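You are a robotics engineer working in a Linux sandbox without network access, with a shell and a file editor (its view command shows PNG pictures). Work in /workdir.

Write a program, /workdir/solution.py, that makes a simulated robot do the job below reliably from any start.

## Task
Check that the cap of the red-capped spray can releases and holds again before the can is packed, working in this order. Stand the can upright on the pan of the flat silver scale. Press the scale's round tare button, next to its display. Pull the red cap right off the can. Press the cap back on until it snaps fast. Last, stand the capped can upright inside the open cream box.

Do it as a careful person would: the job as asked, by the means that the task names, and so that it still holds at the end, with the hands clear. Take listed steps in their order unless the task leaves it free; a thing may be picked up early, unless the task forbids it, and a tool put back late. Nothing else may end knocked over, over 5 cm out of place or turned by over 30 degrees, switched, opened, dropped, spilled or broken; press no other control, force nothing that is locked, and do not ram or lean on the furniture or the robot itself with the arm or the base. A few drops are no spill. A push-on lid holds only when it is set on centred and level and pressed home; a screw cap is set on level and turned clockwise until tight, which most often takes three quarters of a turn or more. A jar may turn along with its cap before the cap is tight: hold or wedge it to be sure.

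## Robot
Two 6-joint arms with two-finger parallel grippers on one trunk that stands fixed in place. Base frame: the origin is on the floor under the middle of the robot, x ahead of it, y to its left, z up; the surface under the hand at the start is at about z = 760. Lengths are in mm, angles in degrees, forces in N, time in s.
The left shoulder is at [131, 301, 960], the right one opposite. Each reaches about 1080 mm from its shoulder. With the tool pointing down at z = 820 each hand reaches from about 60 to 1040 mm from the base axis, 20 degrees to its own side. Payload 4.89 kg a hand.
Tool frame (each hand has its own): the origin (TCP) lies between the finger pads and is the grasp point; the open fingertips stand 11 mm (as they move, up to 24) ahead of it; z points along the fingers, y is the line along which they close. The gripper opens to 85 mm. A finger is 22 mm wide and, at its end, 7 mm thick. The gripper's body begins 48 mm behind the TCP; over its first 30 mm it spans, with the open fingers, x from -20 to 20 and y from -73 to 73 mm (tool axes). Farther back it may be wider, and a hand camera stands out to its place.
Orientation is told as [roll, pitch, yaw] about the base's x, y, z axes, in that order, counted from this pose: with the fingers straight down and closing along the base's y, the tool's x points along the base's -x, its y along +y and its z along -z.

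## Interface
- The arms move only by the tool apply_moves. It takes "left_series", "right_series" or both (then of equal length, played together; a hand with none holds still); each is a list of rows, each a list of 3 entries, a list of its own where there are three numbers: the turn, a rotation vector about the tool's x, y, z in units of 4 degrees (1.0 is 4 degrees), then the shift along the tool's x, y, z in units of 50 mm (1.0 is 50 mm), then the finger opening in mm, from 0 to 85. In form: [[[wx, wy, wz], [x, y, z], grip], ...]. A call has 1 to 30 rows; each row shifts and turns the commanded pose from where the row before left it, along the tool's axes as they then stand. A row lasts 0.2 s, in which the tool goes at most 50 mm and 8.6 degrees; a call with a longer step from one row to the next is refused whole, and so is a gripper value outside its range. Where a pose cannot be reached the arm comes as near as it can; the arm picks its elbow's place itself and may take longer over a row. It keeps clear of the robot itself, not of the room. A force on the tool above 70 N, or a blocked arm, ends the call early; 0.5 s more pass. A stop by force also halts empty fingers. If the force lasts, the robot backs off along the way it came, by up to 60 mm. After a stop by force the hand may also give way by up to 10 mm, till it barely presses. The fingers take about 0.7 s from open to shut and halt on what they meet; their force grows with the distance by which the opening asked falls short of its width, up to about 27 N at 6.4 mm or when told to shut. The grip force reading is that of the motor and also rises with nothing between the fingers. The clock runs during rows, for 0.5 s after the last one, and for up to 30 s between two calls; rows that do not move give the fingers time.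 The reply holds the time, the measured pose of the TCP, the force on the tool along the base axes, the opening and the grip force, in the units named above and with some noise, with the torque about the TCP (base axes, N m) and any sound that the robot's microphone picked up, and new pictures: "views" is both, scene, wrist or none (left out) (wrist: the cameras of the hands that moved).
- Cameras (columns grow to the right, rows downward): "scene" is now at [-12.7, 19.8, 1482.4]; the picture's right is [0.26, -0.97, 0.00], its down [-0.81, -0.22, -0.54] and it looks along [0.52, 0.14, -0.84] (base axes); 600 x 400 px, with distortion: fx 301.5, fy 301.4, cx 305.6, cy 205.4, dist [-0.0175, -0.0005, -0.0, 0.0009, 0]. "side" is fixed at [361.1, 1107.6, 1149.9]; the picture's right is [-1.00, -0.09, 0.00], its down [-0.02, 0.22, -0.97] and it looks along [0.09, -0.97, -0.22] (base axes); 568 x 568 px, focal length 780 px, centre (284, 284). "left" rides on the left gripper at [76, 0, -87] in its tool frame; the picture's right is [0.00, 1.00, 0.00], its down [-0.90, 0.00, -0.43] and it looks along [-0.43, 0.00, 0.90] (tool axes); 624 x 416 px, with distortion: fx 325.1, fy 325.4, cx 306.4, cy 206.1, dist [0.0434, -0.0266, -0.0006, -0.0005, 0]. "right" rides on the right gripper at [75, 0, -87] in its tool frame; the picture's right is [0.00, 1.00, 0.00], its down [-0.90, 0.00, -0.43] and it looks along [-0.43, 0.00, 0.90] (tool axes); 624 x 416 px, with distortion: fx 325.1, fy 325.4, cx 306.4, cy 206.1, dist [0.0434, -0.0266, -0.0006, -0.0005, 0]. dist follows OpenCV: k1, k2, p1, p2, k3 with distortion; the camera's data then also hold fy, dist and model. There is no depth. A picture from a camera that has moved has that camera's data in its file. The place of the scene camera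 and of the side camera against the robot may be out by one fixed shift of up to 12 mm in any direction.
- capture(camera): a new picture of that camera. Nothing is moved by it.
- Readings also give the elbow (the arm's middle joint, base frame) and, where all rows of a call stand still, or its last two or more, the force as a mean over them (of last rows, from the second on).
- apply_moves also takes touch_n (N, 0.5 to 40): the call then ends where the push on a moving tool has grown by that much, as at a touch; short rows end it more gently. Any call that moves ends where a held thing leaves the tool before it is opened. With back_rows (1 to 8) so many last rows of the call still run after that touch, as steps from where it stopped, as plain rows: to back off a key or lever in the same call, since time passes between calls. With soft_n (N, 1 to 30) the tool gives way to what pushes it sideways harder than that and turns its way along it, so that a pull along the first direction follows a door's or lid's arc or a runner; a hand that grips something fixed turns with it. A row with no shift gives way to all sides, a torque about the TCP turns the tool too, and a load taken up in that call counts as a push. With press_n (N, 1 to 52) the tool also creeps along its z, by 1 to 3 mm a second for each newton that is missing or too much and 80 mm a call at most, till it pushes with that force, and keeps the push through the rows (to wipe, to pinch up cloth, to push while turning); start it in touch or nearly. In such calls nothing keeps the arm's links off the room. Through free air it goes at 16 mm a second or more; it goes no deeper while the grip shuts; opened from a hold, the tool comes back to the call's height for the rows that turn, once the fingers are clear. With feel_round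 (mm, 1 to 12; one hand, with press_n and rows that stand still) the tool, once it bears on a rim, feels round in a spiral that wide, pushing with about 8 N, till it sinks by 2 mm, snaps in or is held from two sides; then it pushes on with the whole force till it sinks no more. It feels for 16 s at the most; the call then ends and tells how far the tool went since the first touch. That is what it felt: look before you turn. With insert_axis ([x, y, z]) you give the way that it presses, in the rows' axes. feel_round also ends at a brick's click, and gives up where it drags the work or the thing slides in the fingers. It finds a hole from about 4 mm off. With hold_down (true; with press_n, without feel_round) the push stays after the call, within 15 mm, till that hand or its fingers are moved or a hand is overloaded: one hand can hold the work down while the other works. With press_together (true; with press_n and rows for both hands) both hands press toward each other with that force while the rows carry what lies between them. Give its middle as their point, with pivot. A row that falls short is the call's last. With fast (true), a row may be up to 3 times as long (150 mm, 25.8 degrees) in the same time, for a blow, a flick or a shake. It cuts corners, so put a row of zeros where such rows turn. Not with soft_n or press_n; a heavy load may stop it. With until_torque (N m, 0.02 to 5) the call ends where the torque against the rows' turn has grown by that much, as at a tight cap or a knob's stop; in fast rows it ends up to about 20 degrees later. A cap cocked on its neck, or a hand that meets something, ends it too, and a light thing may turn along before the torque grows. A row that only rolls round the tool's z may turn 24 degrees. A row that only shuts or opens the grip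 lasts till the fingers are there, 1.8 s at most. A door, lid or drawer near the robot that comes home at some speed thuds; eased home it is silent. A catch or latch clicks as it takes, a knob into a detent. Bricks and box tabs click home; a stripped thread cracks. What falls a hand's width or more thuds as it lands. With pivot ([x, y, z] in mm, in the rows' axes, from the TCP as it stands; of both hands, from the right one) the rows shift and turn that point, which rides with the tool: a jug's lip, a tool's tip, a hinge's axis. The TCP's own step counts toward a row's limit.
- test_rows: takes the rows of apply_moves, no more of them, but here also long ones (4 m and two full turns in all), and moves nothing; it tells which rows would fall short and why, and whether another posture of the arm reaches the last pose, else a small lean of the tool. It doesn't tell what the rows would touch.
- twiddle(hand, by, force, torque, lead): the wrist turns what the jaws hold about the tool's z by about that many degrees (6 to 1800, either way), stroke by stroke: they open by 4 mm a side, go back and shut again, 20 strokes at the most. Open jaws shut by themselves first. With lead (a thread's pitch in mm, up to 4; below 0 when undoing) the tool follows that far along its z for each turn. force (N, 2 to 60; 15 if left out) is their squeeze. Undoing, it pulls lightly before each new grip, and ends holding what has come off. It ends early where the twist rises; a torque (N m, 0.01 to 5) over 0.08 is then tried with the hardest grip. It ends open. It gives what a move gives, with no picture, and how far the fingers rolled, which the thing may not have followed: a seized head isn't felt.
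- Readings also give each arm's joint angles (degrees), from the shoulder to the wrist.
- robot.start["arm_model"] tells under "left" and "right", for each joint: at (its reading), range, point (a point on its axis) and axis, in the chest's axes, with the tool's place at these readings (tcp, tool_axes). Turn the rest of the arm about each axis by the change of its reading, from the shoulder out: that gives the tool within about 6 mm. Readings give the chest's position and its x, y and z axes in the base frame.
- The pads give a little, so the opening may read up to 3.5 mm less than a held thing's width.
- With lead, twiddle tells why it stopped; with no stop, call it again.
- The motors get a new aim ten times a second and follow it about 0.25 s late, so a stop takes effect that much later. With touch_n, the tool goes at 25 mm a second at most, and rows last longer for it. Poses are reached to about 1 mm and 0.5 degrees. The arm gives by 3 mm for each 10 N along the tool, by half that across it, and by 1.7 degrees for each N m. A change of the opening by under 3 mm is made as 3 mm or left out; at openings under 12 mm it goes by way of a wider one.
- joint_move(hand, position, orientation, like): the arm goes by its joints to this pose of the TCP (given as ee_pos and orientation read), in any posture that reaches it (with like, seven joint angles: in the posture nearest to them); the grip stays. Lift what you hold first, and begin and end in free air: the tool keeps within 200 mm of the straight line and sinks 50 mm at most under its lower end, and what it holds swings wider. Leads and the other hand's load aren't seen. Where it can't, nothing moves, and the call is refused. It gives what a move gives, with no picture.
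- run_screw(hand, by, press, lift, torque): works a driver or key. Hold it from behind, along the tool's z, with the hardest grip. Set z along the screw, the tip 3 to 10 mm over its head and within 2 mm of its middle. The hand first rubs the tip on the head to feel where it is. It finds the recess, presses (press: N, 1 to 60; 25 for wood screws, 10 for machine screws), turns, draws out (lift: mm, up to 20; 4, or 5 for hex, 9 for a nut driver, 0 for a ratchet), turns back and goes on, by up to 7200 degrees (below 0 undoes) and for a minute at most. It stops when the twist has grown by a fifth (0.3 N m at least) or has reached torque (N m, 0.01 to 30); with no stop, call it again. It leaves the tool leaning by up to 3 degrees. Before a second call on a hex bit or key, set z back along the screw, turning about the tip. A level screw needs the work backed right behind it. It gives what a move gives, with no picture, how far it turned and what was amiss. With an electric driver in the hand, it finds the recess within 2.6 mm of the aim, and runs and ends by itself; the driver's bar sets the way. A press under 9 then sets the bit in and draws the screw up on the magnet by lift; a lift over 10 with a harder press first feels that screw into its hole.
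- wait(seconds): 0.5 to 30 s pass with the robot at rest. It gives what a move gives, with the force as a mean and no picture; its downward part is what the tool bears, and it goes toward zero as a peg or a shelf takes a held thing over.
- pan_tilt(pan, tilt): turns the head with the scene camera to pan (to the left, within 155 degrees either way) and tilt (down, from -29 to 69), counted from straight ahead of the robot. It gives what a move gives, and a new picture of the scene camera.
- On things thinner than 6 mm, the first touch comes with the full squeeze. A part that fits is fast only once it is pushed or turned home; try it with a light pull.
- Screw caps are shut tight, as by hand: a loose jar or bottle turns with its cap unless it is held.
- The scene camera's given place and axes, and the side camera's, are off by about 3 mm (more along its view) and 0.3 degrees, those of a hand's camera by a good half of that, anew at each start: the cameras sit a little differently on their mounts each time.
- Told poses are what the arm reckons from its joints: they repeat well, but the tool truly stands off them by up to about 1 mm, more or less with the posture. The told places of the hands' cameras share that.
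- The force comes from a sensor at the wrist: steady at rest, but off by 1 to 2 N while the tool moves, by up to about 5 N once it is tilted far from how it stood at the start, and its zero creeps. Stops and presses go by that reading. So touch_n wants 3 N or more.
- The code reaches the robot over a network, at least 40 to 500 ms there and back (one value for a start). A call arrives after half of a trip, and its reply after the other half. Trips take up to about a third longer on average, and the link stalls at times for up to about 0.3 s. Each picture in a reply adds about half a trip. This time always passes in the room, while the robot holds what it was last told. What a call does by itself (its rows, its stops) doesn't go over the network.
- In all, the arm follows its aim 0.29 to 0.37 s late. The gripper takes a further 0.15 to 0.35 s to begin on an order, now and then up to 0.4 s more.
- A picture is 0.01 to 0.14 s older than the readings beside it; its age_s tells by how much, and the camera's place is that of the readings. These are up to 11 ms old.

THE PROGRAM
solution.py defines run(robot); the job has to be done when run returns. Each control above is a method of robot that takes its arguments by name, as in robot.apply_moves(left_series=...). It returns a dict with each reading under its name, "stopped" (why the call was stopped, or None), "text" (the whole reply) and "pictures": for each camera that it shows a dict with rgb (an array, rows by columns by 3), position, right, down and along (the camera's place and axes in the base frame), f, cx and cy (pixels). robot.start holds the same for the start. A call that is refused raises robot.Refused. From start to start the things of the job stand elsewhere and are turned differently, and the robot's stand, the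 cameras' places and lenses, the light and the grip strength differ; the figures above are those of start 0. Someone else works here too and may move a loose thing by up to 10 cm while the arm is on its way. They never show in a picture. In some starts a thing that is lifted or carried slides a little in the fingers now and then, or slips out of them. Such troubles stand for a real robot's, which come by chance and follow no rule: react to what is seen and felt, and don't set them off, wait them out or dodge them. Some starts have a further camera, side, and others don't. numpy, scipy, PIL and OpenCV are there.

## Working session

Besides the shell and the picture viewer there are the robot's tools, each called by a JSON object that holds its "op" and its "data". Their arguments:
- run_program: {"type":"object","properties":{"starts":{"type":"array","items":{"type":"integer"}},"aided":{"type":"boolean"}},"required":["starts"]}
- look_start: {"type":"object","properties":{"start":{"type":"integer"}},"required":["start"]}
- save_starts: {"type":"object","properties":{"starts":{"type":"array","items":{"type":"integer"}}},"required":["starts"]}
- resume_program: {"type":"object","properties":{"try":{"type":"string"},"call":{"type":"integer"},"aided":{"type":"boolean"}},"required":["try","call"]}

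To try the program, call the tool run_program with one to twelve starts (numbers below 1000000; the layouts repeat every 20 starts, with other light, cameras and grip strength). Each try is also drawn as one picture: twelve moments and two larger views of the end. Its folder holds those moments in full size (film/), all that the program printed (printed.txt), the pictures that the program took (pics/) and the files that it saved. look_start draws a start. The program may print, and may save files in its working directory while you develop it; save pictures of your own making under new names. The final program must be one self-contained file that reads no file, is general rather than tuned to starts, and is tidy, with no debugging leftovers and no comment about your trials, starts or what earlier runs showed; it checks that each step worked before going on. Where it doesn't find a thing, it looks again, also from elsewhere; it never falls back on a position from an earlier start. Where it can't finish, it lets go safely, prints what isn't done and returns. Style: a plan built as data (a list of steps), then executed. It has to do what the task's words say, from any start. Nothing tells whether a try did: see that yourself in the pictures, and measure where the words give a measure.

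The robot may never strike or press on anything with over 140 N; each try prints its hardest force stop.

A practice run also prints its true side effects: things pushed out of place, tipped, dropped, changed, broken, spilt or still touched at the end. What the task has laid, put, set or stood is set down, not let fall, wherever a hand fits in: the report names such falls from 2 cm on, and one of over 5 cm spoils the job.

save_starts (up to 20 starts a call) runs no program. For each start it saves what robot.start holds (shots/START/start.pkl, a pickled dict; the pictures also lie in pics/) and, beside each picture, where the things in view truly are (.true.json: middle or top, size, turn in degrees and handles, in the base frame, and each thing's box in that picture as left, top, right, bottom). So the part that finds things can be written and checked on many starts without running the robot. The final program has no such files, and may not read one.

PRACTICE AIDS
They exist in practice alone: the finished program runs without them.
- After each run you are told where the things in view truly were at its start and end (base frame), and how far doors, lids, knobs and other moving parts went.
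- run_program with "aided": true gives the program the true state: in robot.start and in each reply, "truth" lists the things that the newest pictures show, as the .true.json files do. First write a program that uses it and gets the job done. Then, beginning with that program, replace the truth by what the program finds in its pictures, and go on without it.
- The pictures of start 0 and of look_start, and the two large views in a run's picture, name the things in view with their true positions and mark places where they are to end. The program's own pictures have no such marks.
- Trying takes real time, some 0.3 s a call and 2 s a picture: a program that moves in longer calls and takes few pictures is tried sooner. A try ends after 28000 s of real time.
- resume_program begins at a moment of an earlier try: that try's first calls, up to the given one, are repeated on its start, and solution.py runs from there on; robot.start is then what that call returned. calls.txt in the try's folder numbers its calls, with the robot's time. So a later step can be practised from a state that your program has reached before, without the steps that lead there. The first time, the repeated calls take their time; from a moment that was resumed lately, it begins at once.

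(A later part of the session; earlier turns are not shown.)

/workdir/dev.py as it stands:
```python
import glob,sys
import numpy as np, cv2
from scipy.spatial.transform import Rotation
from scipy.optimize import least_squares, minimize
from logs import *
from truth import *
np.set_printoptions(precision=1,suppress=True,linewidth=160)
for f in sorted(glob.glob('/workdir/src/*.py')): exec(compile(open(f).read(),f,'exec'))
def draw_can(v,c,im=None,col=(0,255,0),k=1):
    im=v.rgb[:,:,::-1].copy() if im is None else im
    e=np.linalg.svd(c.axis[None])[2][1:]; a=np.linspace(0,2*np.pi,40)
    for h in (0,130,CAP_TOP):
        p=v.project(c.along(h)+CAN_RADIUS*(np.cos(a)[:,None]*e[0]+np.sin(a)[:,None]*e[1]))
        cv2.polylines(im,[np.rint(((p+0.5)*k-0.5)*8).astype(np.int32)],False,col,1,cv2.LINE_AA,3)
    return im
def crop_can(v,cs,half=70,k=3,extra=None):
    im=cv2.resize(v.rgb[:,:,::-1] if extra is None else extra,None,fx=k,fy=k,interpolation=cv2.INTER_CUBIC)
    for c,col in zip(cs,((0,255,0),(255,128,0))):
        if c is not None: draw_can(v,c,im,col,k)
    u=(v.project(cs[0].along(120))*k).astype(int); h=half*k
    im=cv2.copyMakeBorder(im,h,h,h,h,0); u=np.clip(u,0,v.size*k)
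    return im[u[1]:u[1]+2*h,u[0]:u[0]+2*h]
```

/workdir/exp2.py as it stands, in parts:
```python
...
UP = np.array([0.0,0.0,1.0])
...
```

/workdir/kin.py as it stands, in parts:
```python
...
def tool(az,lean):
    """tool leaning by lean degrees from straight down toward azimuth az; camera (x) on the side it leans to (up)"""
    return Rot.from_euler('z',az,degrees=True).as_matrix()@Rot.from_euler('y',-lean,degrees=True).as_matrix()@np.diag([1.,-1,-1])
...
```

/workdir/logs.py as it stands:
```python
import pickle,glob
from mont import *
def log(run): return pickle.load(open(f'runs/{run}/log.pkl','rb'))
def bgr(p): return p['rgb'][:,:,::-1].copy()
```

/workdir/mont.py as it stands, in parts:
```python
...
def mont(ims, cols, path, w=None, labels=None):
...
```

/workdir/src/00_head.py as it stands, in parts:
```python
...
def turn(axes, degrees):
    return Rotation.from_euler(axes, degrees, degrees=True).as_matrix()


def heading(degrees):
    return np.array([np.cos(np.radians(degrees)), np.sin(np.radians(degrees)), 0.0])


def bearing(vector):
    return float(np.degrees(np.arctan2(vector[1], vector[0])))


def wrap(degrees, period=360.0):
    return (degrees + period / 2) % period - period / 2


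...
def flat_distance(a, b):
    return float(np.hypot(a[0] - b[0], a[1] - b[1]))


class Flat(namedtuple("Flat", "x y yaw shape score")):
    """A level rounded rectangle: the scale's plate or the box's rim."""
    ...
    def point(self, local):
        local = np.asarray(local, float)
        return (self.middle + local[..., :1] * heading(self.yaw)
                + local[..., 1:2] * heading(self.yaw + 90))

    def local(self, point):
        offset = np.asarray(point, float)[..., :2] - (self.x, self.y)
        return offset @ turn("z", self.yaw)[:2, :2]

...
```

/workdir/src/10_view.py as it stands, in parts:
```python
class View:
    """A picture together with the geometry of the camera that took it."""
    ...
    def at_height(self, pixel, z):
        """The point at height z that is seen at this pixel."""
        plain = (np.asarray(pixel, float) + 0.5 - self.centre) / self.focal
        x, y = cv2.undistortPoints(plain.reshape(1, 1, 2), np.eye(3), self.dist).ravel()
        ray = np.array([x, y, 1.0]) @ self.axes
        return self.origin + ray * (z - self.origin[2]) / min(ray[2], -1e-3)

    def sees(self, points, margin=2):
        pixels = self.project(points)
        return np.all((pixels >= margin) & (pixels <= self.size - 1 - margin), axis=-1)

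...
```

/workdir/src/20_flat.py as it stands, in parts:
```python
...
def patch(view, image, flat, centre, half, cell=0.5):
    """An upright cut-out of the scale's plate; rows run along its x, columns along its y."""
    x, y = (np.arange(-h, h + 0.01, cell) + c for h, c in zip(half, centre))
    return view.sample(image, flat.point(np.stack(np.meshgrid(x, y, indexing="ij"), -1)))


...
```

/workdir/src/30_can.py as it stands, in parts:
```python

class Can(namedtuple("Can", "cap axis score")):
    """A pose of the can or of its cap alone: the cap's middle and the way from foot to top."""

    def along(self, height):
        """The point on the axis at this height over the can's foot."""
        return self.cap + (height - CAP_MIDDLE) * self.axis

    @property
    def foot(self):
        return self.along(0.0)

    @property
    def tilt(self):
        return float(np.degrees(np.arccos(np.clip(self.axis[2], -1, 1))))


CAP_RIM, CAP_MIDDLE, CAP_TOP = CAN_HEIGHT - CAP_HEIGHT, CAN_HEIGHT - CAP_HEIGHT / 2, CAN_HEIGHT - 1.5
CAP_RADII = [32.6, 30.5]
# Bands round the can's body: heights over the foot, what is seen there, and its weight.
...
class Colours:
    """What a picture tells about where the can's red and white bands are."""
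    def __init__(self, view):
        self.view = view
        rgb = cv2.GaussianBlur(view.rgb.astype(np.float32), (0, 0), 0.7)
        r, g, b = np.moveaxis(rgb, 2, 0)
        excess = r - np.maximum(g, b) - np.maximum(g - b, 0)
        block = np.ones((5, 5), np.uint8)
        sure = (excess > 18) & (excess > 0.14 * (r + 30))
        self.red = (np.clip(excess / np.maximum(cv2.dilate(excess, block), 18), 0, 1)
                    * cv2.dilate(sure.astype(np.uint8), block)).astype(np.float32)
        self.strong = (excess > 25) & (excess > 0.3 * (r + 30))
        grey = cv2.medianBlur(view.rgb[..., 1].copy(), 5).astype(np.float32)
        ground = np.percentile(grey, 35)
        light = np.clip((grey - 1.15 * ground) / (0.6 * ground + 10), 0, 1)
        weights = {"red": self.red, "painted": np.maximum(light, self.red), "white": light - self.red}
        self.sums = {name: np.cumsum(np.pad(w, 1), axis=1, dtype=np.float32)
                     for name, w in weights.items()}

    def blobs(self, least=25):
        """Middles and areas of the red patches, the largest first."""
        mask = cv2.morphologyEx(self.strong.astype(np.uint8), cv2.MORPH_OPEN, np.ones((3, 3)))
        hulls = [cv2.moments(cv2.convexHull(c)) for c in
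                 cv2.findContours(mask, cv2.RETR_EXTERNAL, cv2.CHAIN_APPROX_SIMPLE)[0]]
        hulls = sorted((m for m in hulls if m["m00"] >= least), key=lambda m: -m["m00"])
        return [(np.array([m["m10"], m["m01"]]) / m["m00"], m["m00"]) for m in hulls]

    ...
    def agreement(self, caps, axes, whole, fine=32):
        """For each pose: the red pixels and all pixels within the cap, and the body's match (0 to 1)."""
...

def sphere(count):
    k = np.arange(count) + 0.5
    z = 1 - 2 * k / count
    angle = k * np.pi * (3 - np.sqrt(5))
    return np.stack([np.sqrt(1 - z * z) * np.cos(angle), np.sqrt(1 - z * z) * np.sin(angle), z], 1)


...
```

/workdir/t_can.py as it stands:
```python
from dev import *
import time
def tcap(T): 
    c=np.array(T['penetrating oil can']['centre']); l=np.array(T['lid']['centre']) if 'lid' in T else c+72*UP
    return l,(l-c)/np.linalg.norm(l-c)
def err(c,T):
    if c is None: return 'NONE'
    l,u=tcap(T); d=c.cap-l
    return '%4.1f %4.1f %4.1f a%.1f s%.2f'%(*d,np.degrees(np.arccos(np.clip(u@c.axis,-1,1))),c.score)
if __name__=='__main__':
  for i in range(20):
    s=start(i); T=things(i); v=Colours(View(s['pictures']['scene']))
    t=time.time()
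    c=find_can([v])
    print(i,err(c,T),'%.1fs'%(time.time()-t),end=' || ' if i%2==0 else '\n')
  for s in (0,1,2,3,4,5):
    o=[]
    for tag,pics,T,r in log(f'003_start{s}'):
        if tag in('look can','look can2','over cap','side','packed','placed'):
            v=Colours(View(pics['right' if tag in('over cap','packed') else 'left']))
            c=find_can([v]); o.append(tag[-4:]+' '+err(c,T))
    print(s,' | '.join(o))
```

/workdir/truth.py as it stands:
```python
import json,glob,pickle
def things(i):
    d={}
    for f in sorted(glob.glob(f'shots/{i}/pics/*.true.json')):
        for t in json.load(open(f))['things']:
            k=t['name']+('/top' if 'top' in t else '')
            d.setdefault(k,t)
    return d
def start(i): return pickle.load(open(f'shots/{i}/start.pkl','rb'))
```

```bash
cd /workdir; python3 - <<'E'
s=open('src/30_can.py').read()
s=s.replace('class Can(namedtuple("Can", "cap axis score")):','class Can(namedtuple("Can", "cap axis")):')
a=s.index('def sphere')
s=s[:a]+'''    def cap_area(self, point):
        """About how many pixels the cap covers at this place."""
        offset = point - self.view.origin
        distance = np.linalg.norm(offset)
        slant = max(offset @ self.view.axes[2] / distance, 0.4)
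        return 4200.0 * (self.view.focal[0] / distance) ** 2 / slant ** 3

    def quality(self, can, whole=True):
        """How fully and exactly the cap's outline holds a red patch, and the body's match."""
        caps = np.array([can.cap, can.cap + 0.15 * (self.view.origin - can.cap)])
        red, area, body = self.agreement(caps, np.array([can.axis, can.axis]), whole)
        spill = (red[1] - red[0]) / max(area[1] - area[0], 1.0)
        return float(red[0] / max(area[0], 1.0) - spill), float(body[0])


def sphere(count):
    k = np.arange(count) + 0.5
    z = 1 - 2 * k / count
    angle = k * np.pi * (3 - np.sqrt(5))
    return np.stack([np.sqrt(1 - z * z) * np.cos(angle), np.sqrt(1 - z * z) * np.sin(angle), z], 1)


def match(looks, caps, axes, whole, anchor, fine=32):
    """The mean agreement of poses with several pictures; the anchor sets the cap's size in each."""
    total = 0.0
    for look in looks:
        red, area, body = look.agreement(caps, axes, whole, fine)
        total += (2 * red - area) / look.cap_area(anchor) + 0.5 * body
    return total / len(looks)


def refine_can(looks, can, whole=True, free="xyzab", spread=8.0):
    """Improve a pose by a shrinking random search over shifts (x, y, z) and tilts (a, b)."""
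    rng = np.random.default_rng(0)
    across = np.linalg.svd(can.axis[None])[2][1:]
    scales = np.array([name in free for name in "xyzab"]) * (1, 1, 1, 0.012, 0.012)
    mean, root = np.zeros(5), np.diag(scales * spread)

    def poses(p):
        axes = can.axis + p[:, 3:] @ across
        return can.cap + p[:, :3], axes / np.linalg.norm(axes, axis=1, keepdims=True)

    for _ in range(6 + 2 * len(free)):
        tries = mean + rng.standard_normal((30 * len(free), 5)) @ root
        best = tries[np.argsort(-match(looks, *poses(tries), whole, can.cap))[:5 * len(free)]]
        root = np.linalg.qr(np.r_[(best - mean) / np.sqrt(len(best)) * 0.9, root * 0.35], mode="r")
        mean = best.mean(axis=0)
    caps, axes = poses(mean[None])
    return Can(caps[0], axes[0])


def depth_below_cap(axes, whole=True):
    """How far the lowest point of the can, or of its cap alone, lies under the cap's middle."""
    ends = np.array([0.0 if whole else CAP_RIM, CAN_HEIGHT]) - CAP_MIDDLE
    return (CAN_RADIUS * np.sqrt(np.maximum(1 - axes[..., 2] ** 2, 0))
            - (axes[..., 2:] * ends).min(axis=-1))


def in_work_area(point, margin=0.0):
    return 170 - margin < point[0] < 800 + margin and abs(point[1]) < 650 + margin


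def find_can(looks, whole=True, near=None, reach=np.inf):
    """The best pose of a can that rests on something, from the first picture's red patches."""
    view = looks[0].view
    axes = np.r_[[UP], [heading(a) for a in range(0, 360, 8)], sphere(400)]
    axes = axes[axes[:, 2] > (-0.3 if whole else -1)]
    heights = depth_below_cap(axes, whole)
    usual = 0.05 * ((axes[:, 2] == 1) | (axes[:, 2] == 0))
    guesses = []
    for pixel, _ in looks[0].blobs()[:4]:
        low = view.at_height(pixel, TABLE_Z)
        rising = view.at_height(pixel, TABLE_Z + 1) - low
        middle = low + 90 * rising
        if not in_work_area(middle, 150) or (near is not None and flat_distance(middle, near) > reach):
            continue
        for support in (TABLE_Z, PAN_Z):
            caps = low + (support - TABLE_Z + heights)[:, None] * rising
            scores = match(looks, caps, axes, whole, middle, 12) + usual
            for group in (axes[:, 2] == 1, axes[:, 2] == 0, usual == 0):
                k = np.where(group, scores, -np.inf).argmax()
                guesses.append((scores[k], Can(caps[k], axes[k])))
    if not guesses:
        return None
    guesses.sort(key=lambda guess: -guess[0])
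    fits = [refine_can(looks, guess, whole) for _, guess in guesses[:5]]
    scores = match(looks, np.array([f.cap for f in fits]), np.array([f.axis for f in fits]),
                   whole, fits[0].cap)
    scores += [0.03 * (f.tilt < 6 or abs(f.tilt - 90) < 8) for f in fits]
    return fits[scores.argmax()]
'''
open('src/30_can.py','w').write(s)
s=open('t_can.py').read()
s=s.replace("a%.1f s%.2f'%(*d,np.degrees(np.arccos(np.clip(u@c.axis,-1,1))),c.score)","a%.1f'%(*d,np.degrees(np.arccos(np.clip(u@c.axis,-1,1))))+(' q%.2f %.2f'%v.quality(c) if v else '')").replace("def err(c,T):","def err(c,T,v=None):").replace("err(c,T),'%","err(c,T,v),'%").replace("+err(c,T))","+err(c,T,v))").replace("for s in (0,1,2,3,4,5)","for s in (0,2,3,4)")
open('t_can.py','w').write(s)
E
cat > calib.py <<'E'
from t_can import *
import dev
D=[]
for s in (0,2,3,4):
    for tag,pics,T,r in log(f'003_start{s}'):
        if tag in('look can','look can2','over cap','side','packed','placed'):
            v=Colours(View(pics['right' if tag in('over cap','packed') else 'left'])); D.append((v,*tcap(T),v.blobs()[0][1]))
def f(p):
    dev.CAP_RADII[:]=p[:2]; dev.CAP_TOP=p[2]; dev.CAP_RIM=p[3]
    t=0
    for v,l,u,A in D:
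        g=np.array([(x,y,0) for x in np.arange(-3,3.1,.75) for y in np.arange(-3,3.1,.75)])
        r,a,b=v.agreement(l+g,np.tile(u,(len(g),1)),True)
        t+=(2*r-a).max()/A
    return -t/len(D)
r=minimize(f,[32.6,30.5,174.5,130],method='Nelder-Mead',options=dict(initial_simplex=np.array([32.6,30.5,174.5,130])+np.r_[np.zeros((1,4)),np.eye(4)],maxfev=80))
print(r.x.round(2).tolist(),r.fun)
E
python3 calib.py; python3 t_can.py
```

```text
[32.07, 31.54, 172.96, 128.96] -0.8432738507382053
0 -0.8  7.4 -8.7 a1.0 q0.70 0.67 0.9s || 1 -5.4 -6.7  6.6 a61.1 q0.68 0.44 0.8s
2  3.1 -3.8 -2.1 a1.0 q0.63 0.44 0.9s || 3  0.2 -7.4  7.9 a2.5 q0.64 0.65 0.9s
4  5.3 -3.5 -1.3 a1.4 q0.69 0.59 0.8s || 5  9.7  6.2 -10.9 a0.8 q0.65 0.36 0.9s
6 -0.2 -6.0 -4.7 a0.5 q0.69 0.71 0.9s || 7 11.9  3.3  1.2 a2.3 q0.62 0.54 0.8s
8  2.5 -0.2 14.1 a4.5 q0.66 0.21 0.9s || 9  4.7  2.3 -5.4 a0.4 q0.69 0.61 0.9s
10  6.2 -11.2 -3.5 a1.5 q0.70 0.66 0.9s || 11  3.9 -2.5  1.6 a2.6 q0.61 0.48 0.8s
12 13.8  5.0 -16.5 a0.4 q0.64 0.65 0.8s || 13 13.8 -11.9 -10.0 a1.1 q0.73 0.39 0.8s
14 -10.7  9.8 -2.2 a1.7 q0.65 0.38 0.8s || 15 14.0  6.3 -1.3 a1.6 q0.58 0.31 0.8s
16 11.2  2.9 -4.8 a1.0 q0.66 0.61 0.8s || 17 10.9 -6.2 -5.7 a1.6 q0.68 0.51 0.8s
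18  5.5  5.2 -1.3 a0.5 q0.65 0.50 0.8s || 19  5.1 -10.6  0.8 a2.7 q0.66 0.58 0.8s
0  can -1.7  1.5 -10.4 a70.6 q0.74 0.47 | can2 -2.9  2.8  0.3 a1.1 q0.89 0.38 | aced  1.9  1.1 -4.9 a22.6 q0.79 0.44 | side -0.7  1.7  4.6 a1.4 q0.89 0.88 |  cap -1.4  0.3 -0.9 a0.1 q0.67 0.61 | cked -2.3  0.7  2.2 a1.8 q0.83 0.47
2  can  0.8 -0.6 -0.9 a1.5 q0.87 0.33 | can2  1.8 -1.0 -4.5 a0.4 q0.87 0.60 | aced  6.7 -0.8 -8.6 a20.0 q0.80 0.44 | side  0.8 -2.2 -2.0 a1.3 q0.88 0.89 |  cap -2.6 -1.8  2.0 a1.7 q0.80 0.66 | cked -2.7 -0.5  3.8 a1.8 q0.85 0.57
3  can -1.2  1.0  2.1 a1.4 q0.86 0.49 | can2  0.4  1.3 -0.5 a0.7 q0.88 0.58 | aced -1.8  1.0  1.1 a1.5 q0.89 0.50 | side -2.1  0.1  0.3 a1.4 q0.89 0.90 |  cap  0.9 -1.1  1.5 a0.4 q0.72 0.69 | cked  0.1 -1.9  4.5 a2.0 q0.84 0.44
4  can  0.4 -0.5  1.8 a1.3 q0.87 0.40 | can2  0.9 -0.8  0.2 a0.8 q0.89 0.45 | aced  0.6 -0.3  0.3 a1.0 q0.88 0.44 | side -0.4 -1.8 -2.4 a1.7 q0.88 0.89 |  cap  0.1 -4.4  5.7 a0.6 q0.85 0.65 | cked -2.2 -2.4  6.9 a2.2 q0.86 0.40
```

```bash
cd /workdir/runs; f(){ sed -e 's/ box .*//' -e 's/\.0\b//g' -e 's/, /,/g' -e 's/stopped in row/ST/' "$@" | cut -c1-210; }; grep -E '^(on|push)' 003_start0/printed.txt | f; cd ..; python3 -c "
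from dev import *
ims=[];lab=[]
for tag,pics,T,r in log('003_start0'):
    if tag in ('seam0','on','seam1','near'): ims.append(bgr(pics['left'])[60:330,130:500]); lab.append(tag)
for tag,pics,T,r in log('003_start3'):
    if tag in ('seam0','on','seam1','near'): ims.append(bgr(pics['left'])[60:330,130:500]); lab.append(tag)
mont(ims,4,'v/m.png',labels=lab)
"
```

```text
on r t81.2 [518.4,321,932.2] F [-0.6,-0.3,3.3] gap 66 26.7  | can [518,320,859] 0 lid [518,320,932] 0
push r t83.6 [518.3,321.1,932.1] F [-1.9,-1.5,8.9] gap 66 26.1  | can [518,320,859] 0 lid [518,320,932] 0
push r t85.4 [518.5,321.3,932.1] F [-1.1,-1,12.4] gap 66 26.6  | can [518,320,859] 0 lid [518,320,932] 0
push r t87 [518.6,321.1,932] F [-2.4,-0.7,17.4] gap 66 26.4  | can [518,320,859] 0 lid [518,320,932] 0
push r t88.7 [518.3,321.3,929.4] F [-0.9,-1.1,18.2] gap 66 26.3  | can [518,320,859] 0 lid [518,320,932] 0
push r t90.5 [518.5,321.4,928.8] F [-2.9,-0.7,21.4] gap 66 26.5  | can [518,320,859] 0 lid [518,320,932] 0
push r t92.2 [518.4,321.4,921.6] F [0.6,-2.5,14.6] gap 66 27.3  | can [518,320,859] 0 lid [518,320,932] 0
push r t94 [518.4,321.3,921.5] F [-4.1,-1.4,18.6] gap 66 26.7  | can [518,320,859] 0 lid [518,320,932] 0
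push r t95.7 [518.4,321.4,921.4] F [-4.2,-4.4,23.5] gap 66 26.8  | can [518,320,859] 0 lid [518,320,932] 0
push r t97.4 [518.4,321.4,921.3] F [-3.7,-1.8,27.9] gap 66 26.5  | can [518,320,859] 0 lid [518,320,932] 0
push r t99.1 [518.2,321.5,920.3] F [-4.9,-2.7,33.1] gap 66 26.4  heard: snap | can [518,320,859] 0 lid [518,320,931] 0
```

View /workdir/v/m.png

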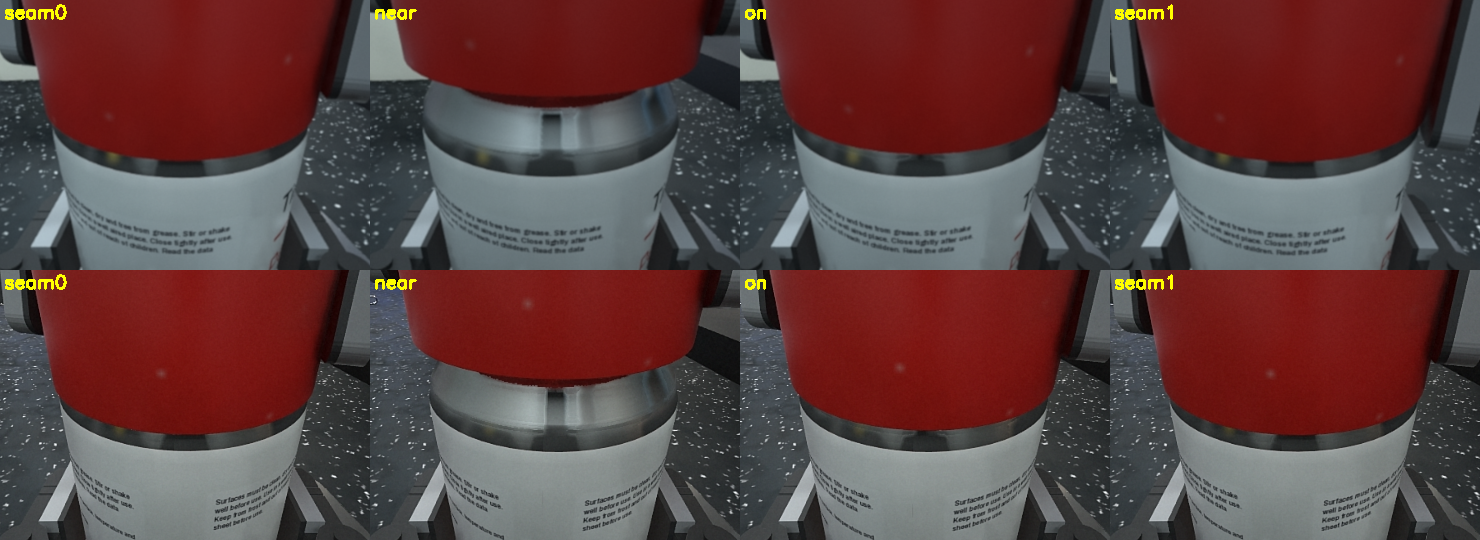

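```bash
cd /workdir; python3 - <<'E'
s=open('src/30_can.py').read()
s=s.replace('''CAP_RIM, CAP_MIDDLE, CAP_TOP = CAN_HEIGHT - CAP_HEIGHT, CAN_HEIGHT - CAP_HEIGHT / 2, CAN_HEIGHT - 1.5
CAP_RADII = [32.6, 30.5]''','''CAP_RIM, CAP_MIDDLE, CAP_TOP = CAN_HEIGHT - CAP_HEIGHT, CAN_HEIGHT - CAP_HEIGHT / 2, CAN_HEIGHT - 2.5
CAP_RADII = (32.2, 31.5)''')
s=s.replace('''        self.red = (np.clip(excess / np.maximum(cv2.dilate(excess, block), 18), 0, 1)
                    * cv2.dilate(sure.astype(np.uint8), block)).astype(np.float32)''','''        share = excess / np.maximum(cv2.dilate(excess, block), 18)
        self.red = np.clip(2.5 * share - 0.7, 0, 1) * cv2.dilate(sure.astype(np.uint8), block)''')
open('src/30_can.py','w').write(s)
E
cat > src/25_panel.py <<'E'


def find_button(view, scale):
    """The middle of the tare button: a dark disc on the plate near where it is due. Or None."""
    cell, half = 0.5, 26.0
    grey = np.log(view.rgb.mean(axis=2).astype(np.float32) + 25)
    top = scale._replace(shape=SCALE._replace(z=BUTTON_Z - 1))
    cut = cv2.GaussianBlur(patch(view, grey, top, BUTTON_AT, (half, half), cell), (0, 0), 1.0)
    pad = int((BUTTON_RADIUS + 3) / cell)
    inner = len(cut) - 2 * pad

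    def ring(radius):
        shifts = np.rint([heading(a)[:2] * radius / cell for a in range(0, 360, 15)]).astype(int) + pad
        return np.array([cut[i:i + inner, j:j + inner] for i, j in shifts])

    step = ring(BUTTON_RADIUS + 1.5) - ring(BUTTON_RADIUS - 1.5)
    score = np.tanh(step / 0.3).mean(axis=0) + 0.1 * step.mean(axis=0)
    index = np.unravel_index(score.argmax(), score.shape)
    if np.mean(step[:, index[0], index[1]] > 0.05) < 0.6:
        return None
    return at(top.point(BUTTON_AT + (np.array(index) + pad) * cell - half), BUTTON_Z)


def shows_zero(view, scale, button):
    """Whether the display holds the short '0 g' rather than a weight; None if it can't be read."""
    middle = scale.local(button) - BUTTON_AT + DISPLAY_AT
    if not view.sees(scale.point(middle + np.array([(0, -28), (0, 28)]))).all():
        return None
    cut = patch(view, view.rgb[..., 1].astype(np.float32), scale, middle, (8, 27))
    cut = cv2.GaussianBlur(cut, (0, 0), 0.8)
    ink = np.percentile(cv2.morphologyEx(cut, cv2.MORPH_BLACKHAT, np.ones((11, 11))), 90, axis=0)
    offset = np.abs(np.linspace(-27, 27, len(ink)))
    centre = np.percentile(ink[offset < 15], 70)
    if centre < 10:
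        return None
    ends = ink[(offset > 19) & (offset < 25)].reshape(2, -1).mean(axis=1)
    return bool(ends.max() < 0.3 * centre)
E
cat > src/40_hand.py <<'E'


# ---------------------------------------------------------------- moving

OPEN, SHUT = 85.0, 0.0
ROW_TIME, MOST_ROWS = 0.2, 30
WRIST_RANGE = 172.0
FINGERS_DOWN = np.diag([-1.0, 1.0, -1.0])


class Trouble(Exception):
    """Something has not gone as planned."""


def tool_axes(yaw, lean):
    """Fingers down, tipped by lean toward the heading yaw; the camera rides on the far side."""
    return turn("z", yaw) @ turn("y", -lean) @ FINGERS_DOWN


class Link:
    """The robot and its latest readings."""

    def __init__(self, robot):
        self.robot = robot
        self.reading = dict(robot.start)
        self.sounds = ""

    def call(self, control, **arguments):
        try:
            reply = getattr(self.robot, control)(**arguments)
        except self.robot.Refused as refusal:
            raise Trouble(f"{control} was refused: {refusal}") from None
        self.reading.update(reply)
        self.sounds += " ".join(line for line in reply["text"].splitlines() if line.startswith("heard"))
        return reply

    def picture(self, camera):
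        return View(self.call("capture", camera=camera)["pictures"][camera])

    def heard(self, sound):
        return sound in self.sounds

    def listen(self):
        self.sounds = ""


class Hand:
    """One arm. Its fingers always close along a level line, so a pose is a place, a yaw and a lean."""

    def __init__(self, link, name):
        self.link, self.name = link, name
        self.side = 1 if name == "left" else -1
        joints = np.array(link.reading["arm_model"][name]["point"]) + link.reading["chest position"]
        self.base = joints[0]
        self.wrist_offset = float(np.linalg.norm(joints[5] - joints[4]))
        self.opening = OPEN
        self.take_measured_pose()

    def read(self, key):
        return np.array(self.link.reading[f"{self.name}_{key}"], float)

    @property
    def place(self):
        return self.read("ee_pos")

    @property
    def axes(self):
        return turn("xyz", self.read("orientation")) @ FINGERS_DOWN

    @property
    def force(self):
        return self.read("ft_force")

    @property
    def holding(self):
        """Whether the fingers are shut on something as wide as the can."""
        return self.opening == SHUT and abs(self.read("finger_gap") - 2 * CAN_RADIUS + 1) < 4.5

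    def take_measured_pose(self):
        self.aim, self.aim_axes = self.place, self.axes
        self.yaw = bearing(self.aim_axes[:, 1]) - 90
        fingers = self.aim_axes[:, 2]
        self.lean = float(np.degrees(np.arctan2(fingers @ heading(self.yaw), -fingers[2])))

    def arm_heading(self, place):
        """The way that the arm points with its hand at this place: the middle of the wrist's range."""
        distance = max(flat_distance(place, self.base), self.wrist_offset)
        return bearing(place - self.base) + self.side * np.degrees(np.arcsin(self.wrist_offset / distance))

    def reachable_yaw(self, yaw, place):
        middle = self.arm_heading(place)
        return middle + np.clip(wrap(yaw - middle), -WRIST_RANGE, WRIST_RANGE)

    def move(self, place=None, yaw=None, lean=None, opening=None, speed=220.0, spin=38.0,
             touch=None, rest=0, pushing=False):
        """Go straight to a pose at this speed (mm/s) and spin (degrees/s).

        With touch, stop where the force has grown by that much, and tell whether it did.
        """
        start, start_lean = self.aim, self.lean
        start_yaw = self.arm_heading(start) + wrap(self.yaw - self.arm_heading(start))
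        place = start if place is None else np.array(place, float)
        yaw = start_yaw if yaw is None else self.reachable_yaw(yaw, place)
        lean = start_lean if lean is None else lean
        loaded = self.holding and opening is None
        self.opening = self.opening if opening is None else opening
        seconds = max(np.linalg.norm(place - start) / speed,
                      np.hypot(yaw - start_yaw, lean - start_lean) / spin, ROW_TIME)
        eased = loaded and not touch
        shares = np.linspace(0, 1, int(np.ceil(seconds / ROW_TIME * (1.25 if eased else 1))) + 1)[1:]
        if eased:
            shares -= np.sin(2 * np.pi * shares) / (8 * np.pi)
        poses = [(start + s * (place - start),
                  tool_axes(start_yaw + s * (yaw - start_yaw), start_lean + s * (lean - start_lean)))
                 for s in np.r_[shares, np.ones(rest)]]
        rows = []
        for point, axes in poses:
            twist = Rotation.from_matrix(self.aim_axes.T @ axes).as_rotvec(degrees=True)
            rows.append([(twist / 4).tolist(), ((point - self.aim) @ self.aim_axes / 50).tolist(),
                         self.opening])
            self.aim, self.aim_axes = point, axes
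        self.yaw, self.lean = yaw, lean
        options = {"touch_n": touch} if touch else {}
        stop = None
        try:
            while rows and not stop:
                options[f"{self.name}_series"], rows = rows[:MOST_ROWS], rows[MOST_ROWS:]
                stop = self.link.call("apply_moves", **options)["stopped"]
        except Trouble:
            self.take_measured_pose()
            raise
        if stop:
            self.take_measured_pose()
        if loaded and (not self.holding or "left the tool" in (stop or "")):
            raise Trouble(f"the {self.name} hand lost what it held")
        if stop and not touch:
            raise Trouble(f"the {self.name} arm was stopped")
        if not stop and not pushing and np.linalg.norm(self.place - self.aim) > 8:
            self.take_measured_pose()
            raise Trouble(f"the {self.name} hand fell short of its aim")
        return bool(stop)

    def shift(self, by, **options):
        return self.move(self.aim + by, **options)

    def set_fingers(self, opening):
        self.move(opening=opening)

    def picture(self):
        return self.link.picture(self.name)

    def weight(self):
        """The steady downward force on the tool."""
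        self.link.call("wait", seconds=0.6)
        return -self.force[2]
E
cat > t_btn.py <<'E'
from dev import *
for s in (0,1,2,3,4,5):
    o=[]
    for tag,pics,T,r in log(f'003_start{s}'):
        if 'btn' in tag or tag=='placed':
            c=T['kitchen scale']['centre']; sc=Flat(c[0]+4,c[1]-3,0.5,SCALE,1); v=View(pics['left'])
            b=find_button(v,sc)
            o.append('None' if b is None else '%s %s %s'%(tag,(b-T['kitchen scale tare button']['centre'])[:2],shows_zero(v,sc,b)))
    print(s,' | '.join(o))
E
python3 t_btn.py; python3 - <<'E'
from t_can import *
for s in (0,2,3,4):
    o=[]
    for tag,pics,T,r in log(f'003_start{s}'):
        if tag in('carry','over box','in box'):
            v=Colours(View(pics['left' if tag=='carry' else 'right'])); l,u=tcap(T)
            c=refine_can([v],Can(l+(3,-2,5),u),spread=5); o.append(tag+' '+err(c,T,v))
    print(s,' | '.join(o))
E
```

```text
0 placed [-4.1  3.7] False | over btn [-4.6  2.7] False | after btn [-4.6  2.2] False | after btn2 [-4.6  2.2] True
1 placed [0.9 2.7] None | over btn [-0.1  2.2] True | after btn [-0.6  2.2] True | after btn2 [-0.6  2.2] True
2 placed [1.9 1.2] False | over btn [-1.1  0.2] False | after btn [-1.1  0.2] False | after btn2 [-1.1  0.2] True
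3 placed [-1.1  2.7] False | over btn [-1.6  2.2] False | after btn [-1.6  2.2] False | after btn2 [-1.6  2.2] True
4 placed [0.9 0.7] False | over btn [-0.1  0.2] False | after btn [-0.1  0.7] False | after btn2 [-0.1  0.7] True
5 placed [2.4 0.2] False | over btn [-0.  -0.3] False | after btn [-0.1  0.2] False | after btn2 [-0.  -0.3] True
0 carry -3.7  1.3 -1.6 a1.0 q0.87 0.41 | over box -0.9  7.5 -12.5 a1.0 q0.57 0.80 | in box -1.3 10.3 -14.7 a1.9 q0.53 0.62
2 carry  1.2 -0.8 -4.5 a0.8 q0.95 0.57 | over box -3.2 -0.7  1.6 a0.9 q0.93 0.75 | in box -2.8 -0.8  2.3 a0.8 q0.94 0.56
3 carry -0.6  2.3 -2.3 a0.1 q0.93 0.58 | over box -0.2 -2.6  2.9 a1.4 q0.95 0.75 | in box -0.3 -2.6  3.2 a1.6 q0.96 0.46
4 carry  0.8 -0.2 -1.3 a0.5 q0.90 0.53 | over box -2.7 -1.8  5.3 a1.2 q0.95 0.72 | in box -2.8 -2.5  4.8 a0.9 q0.95 0.53
```

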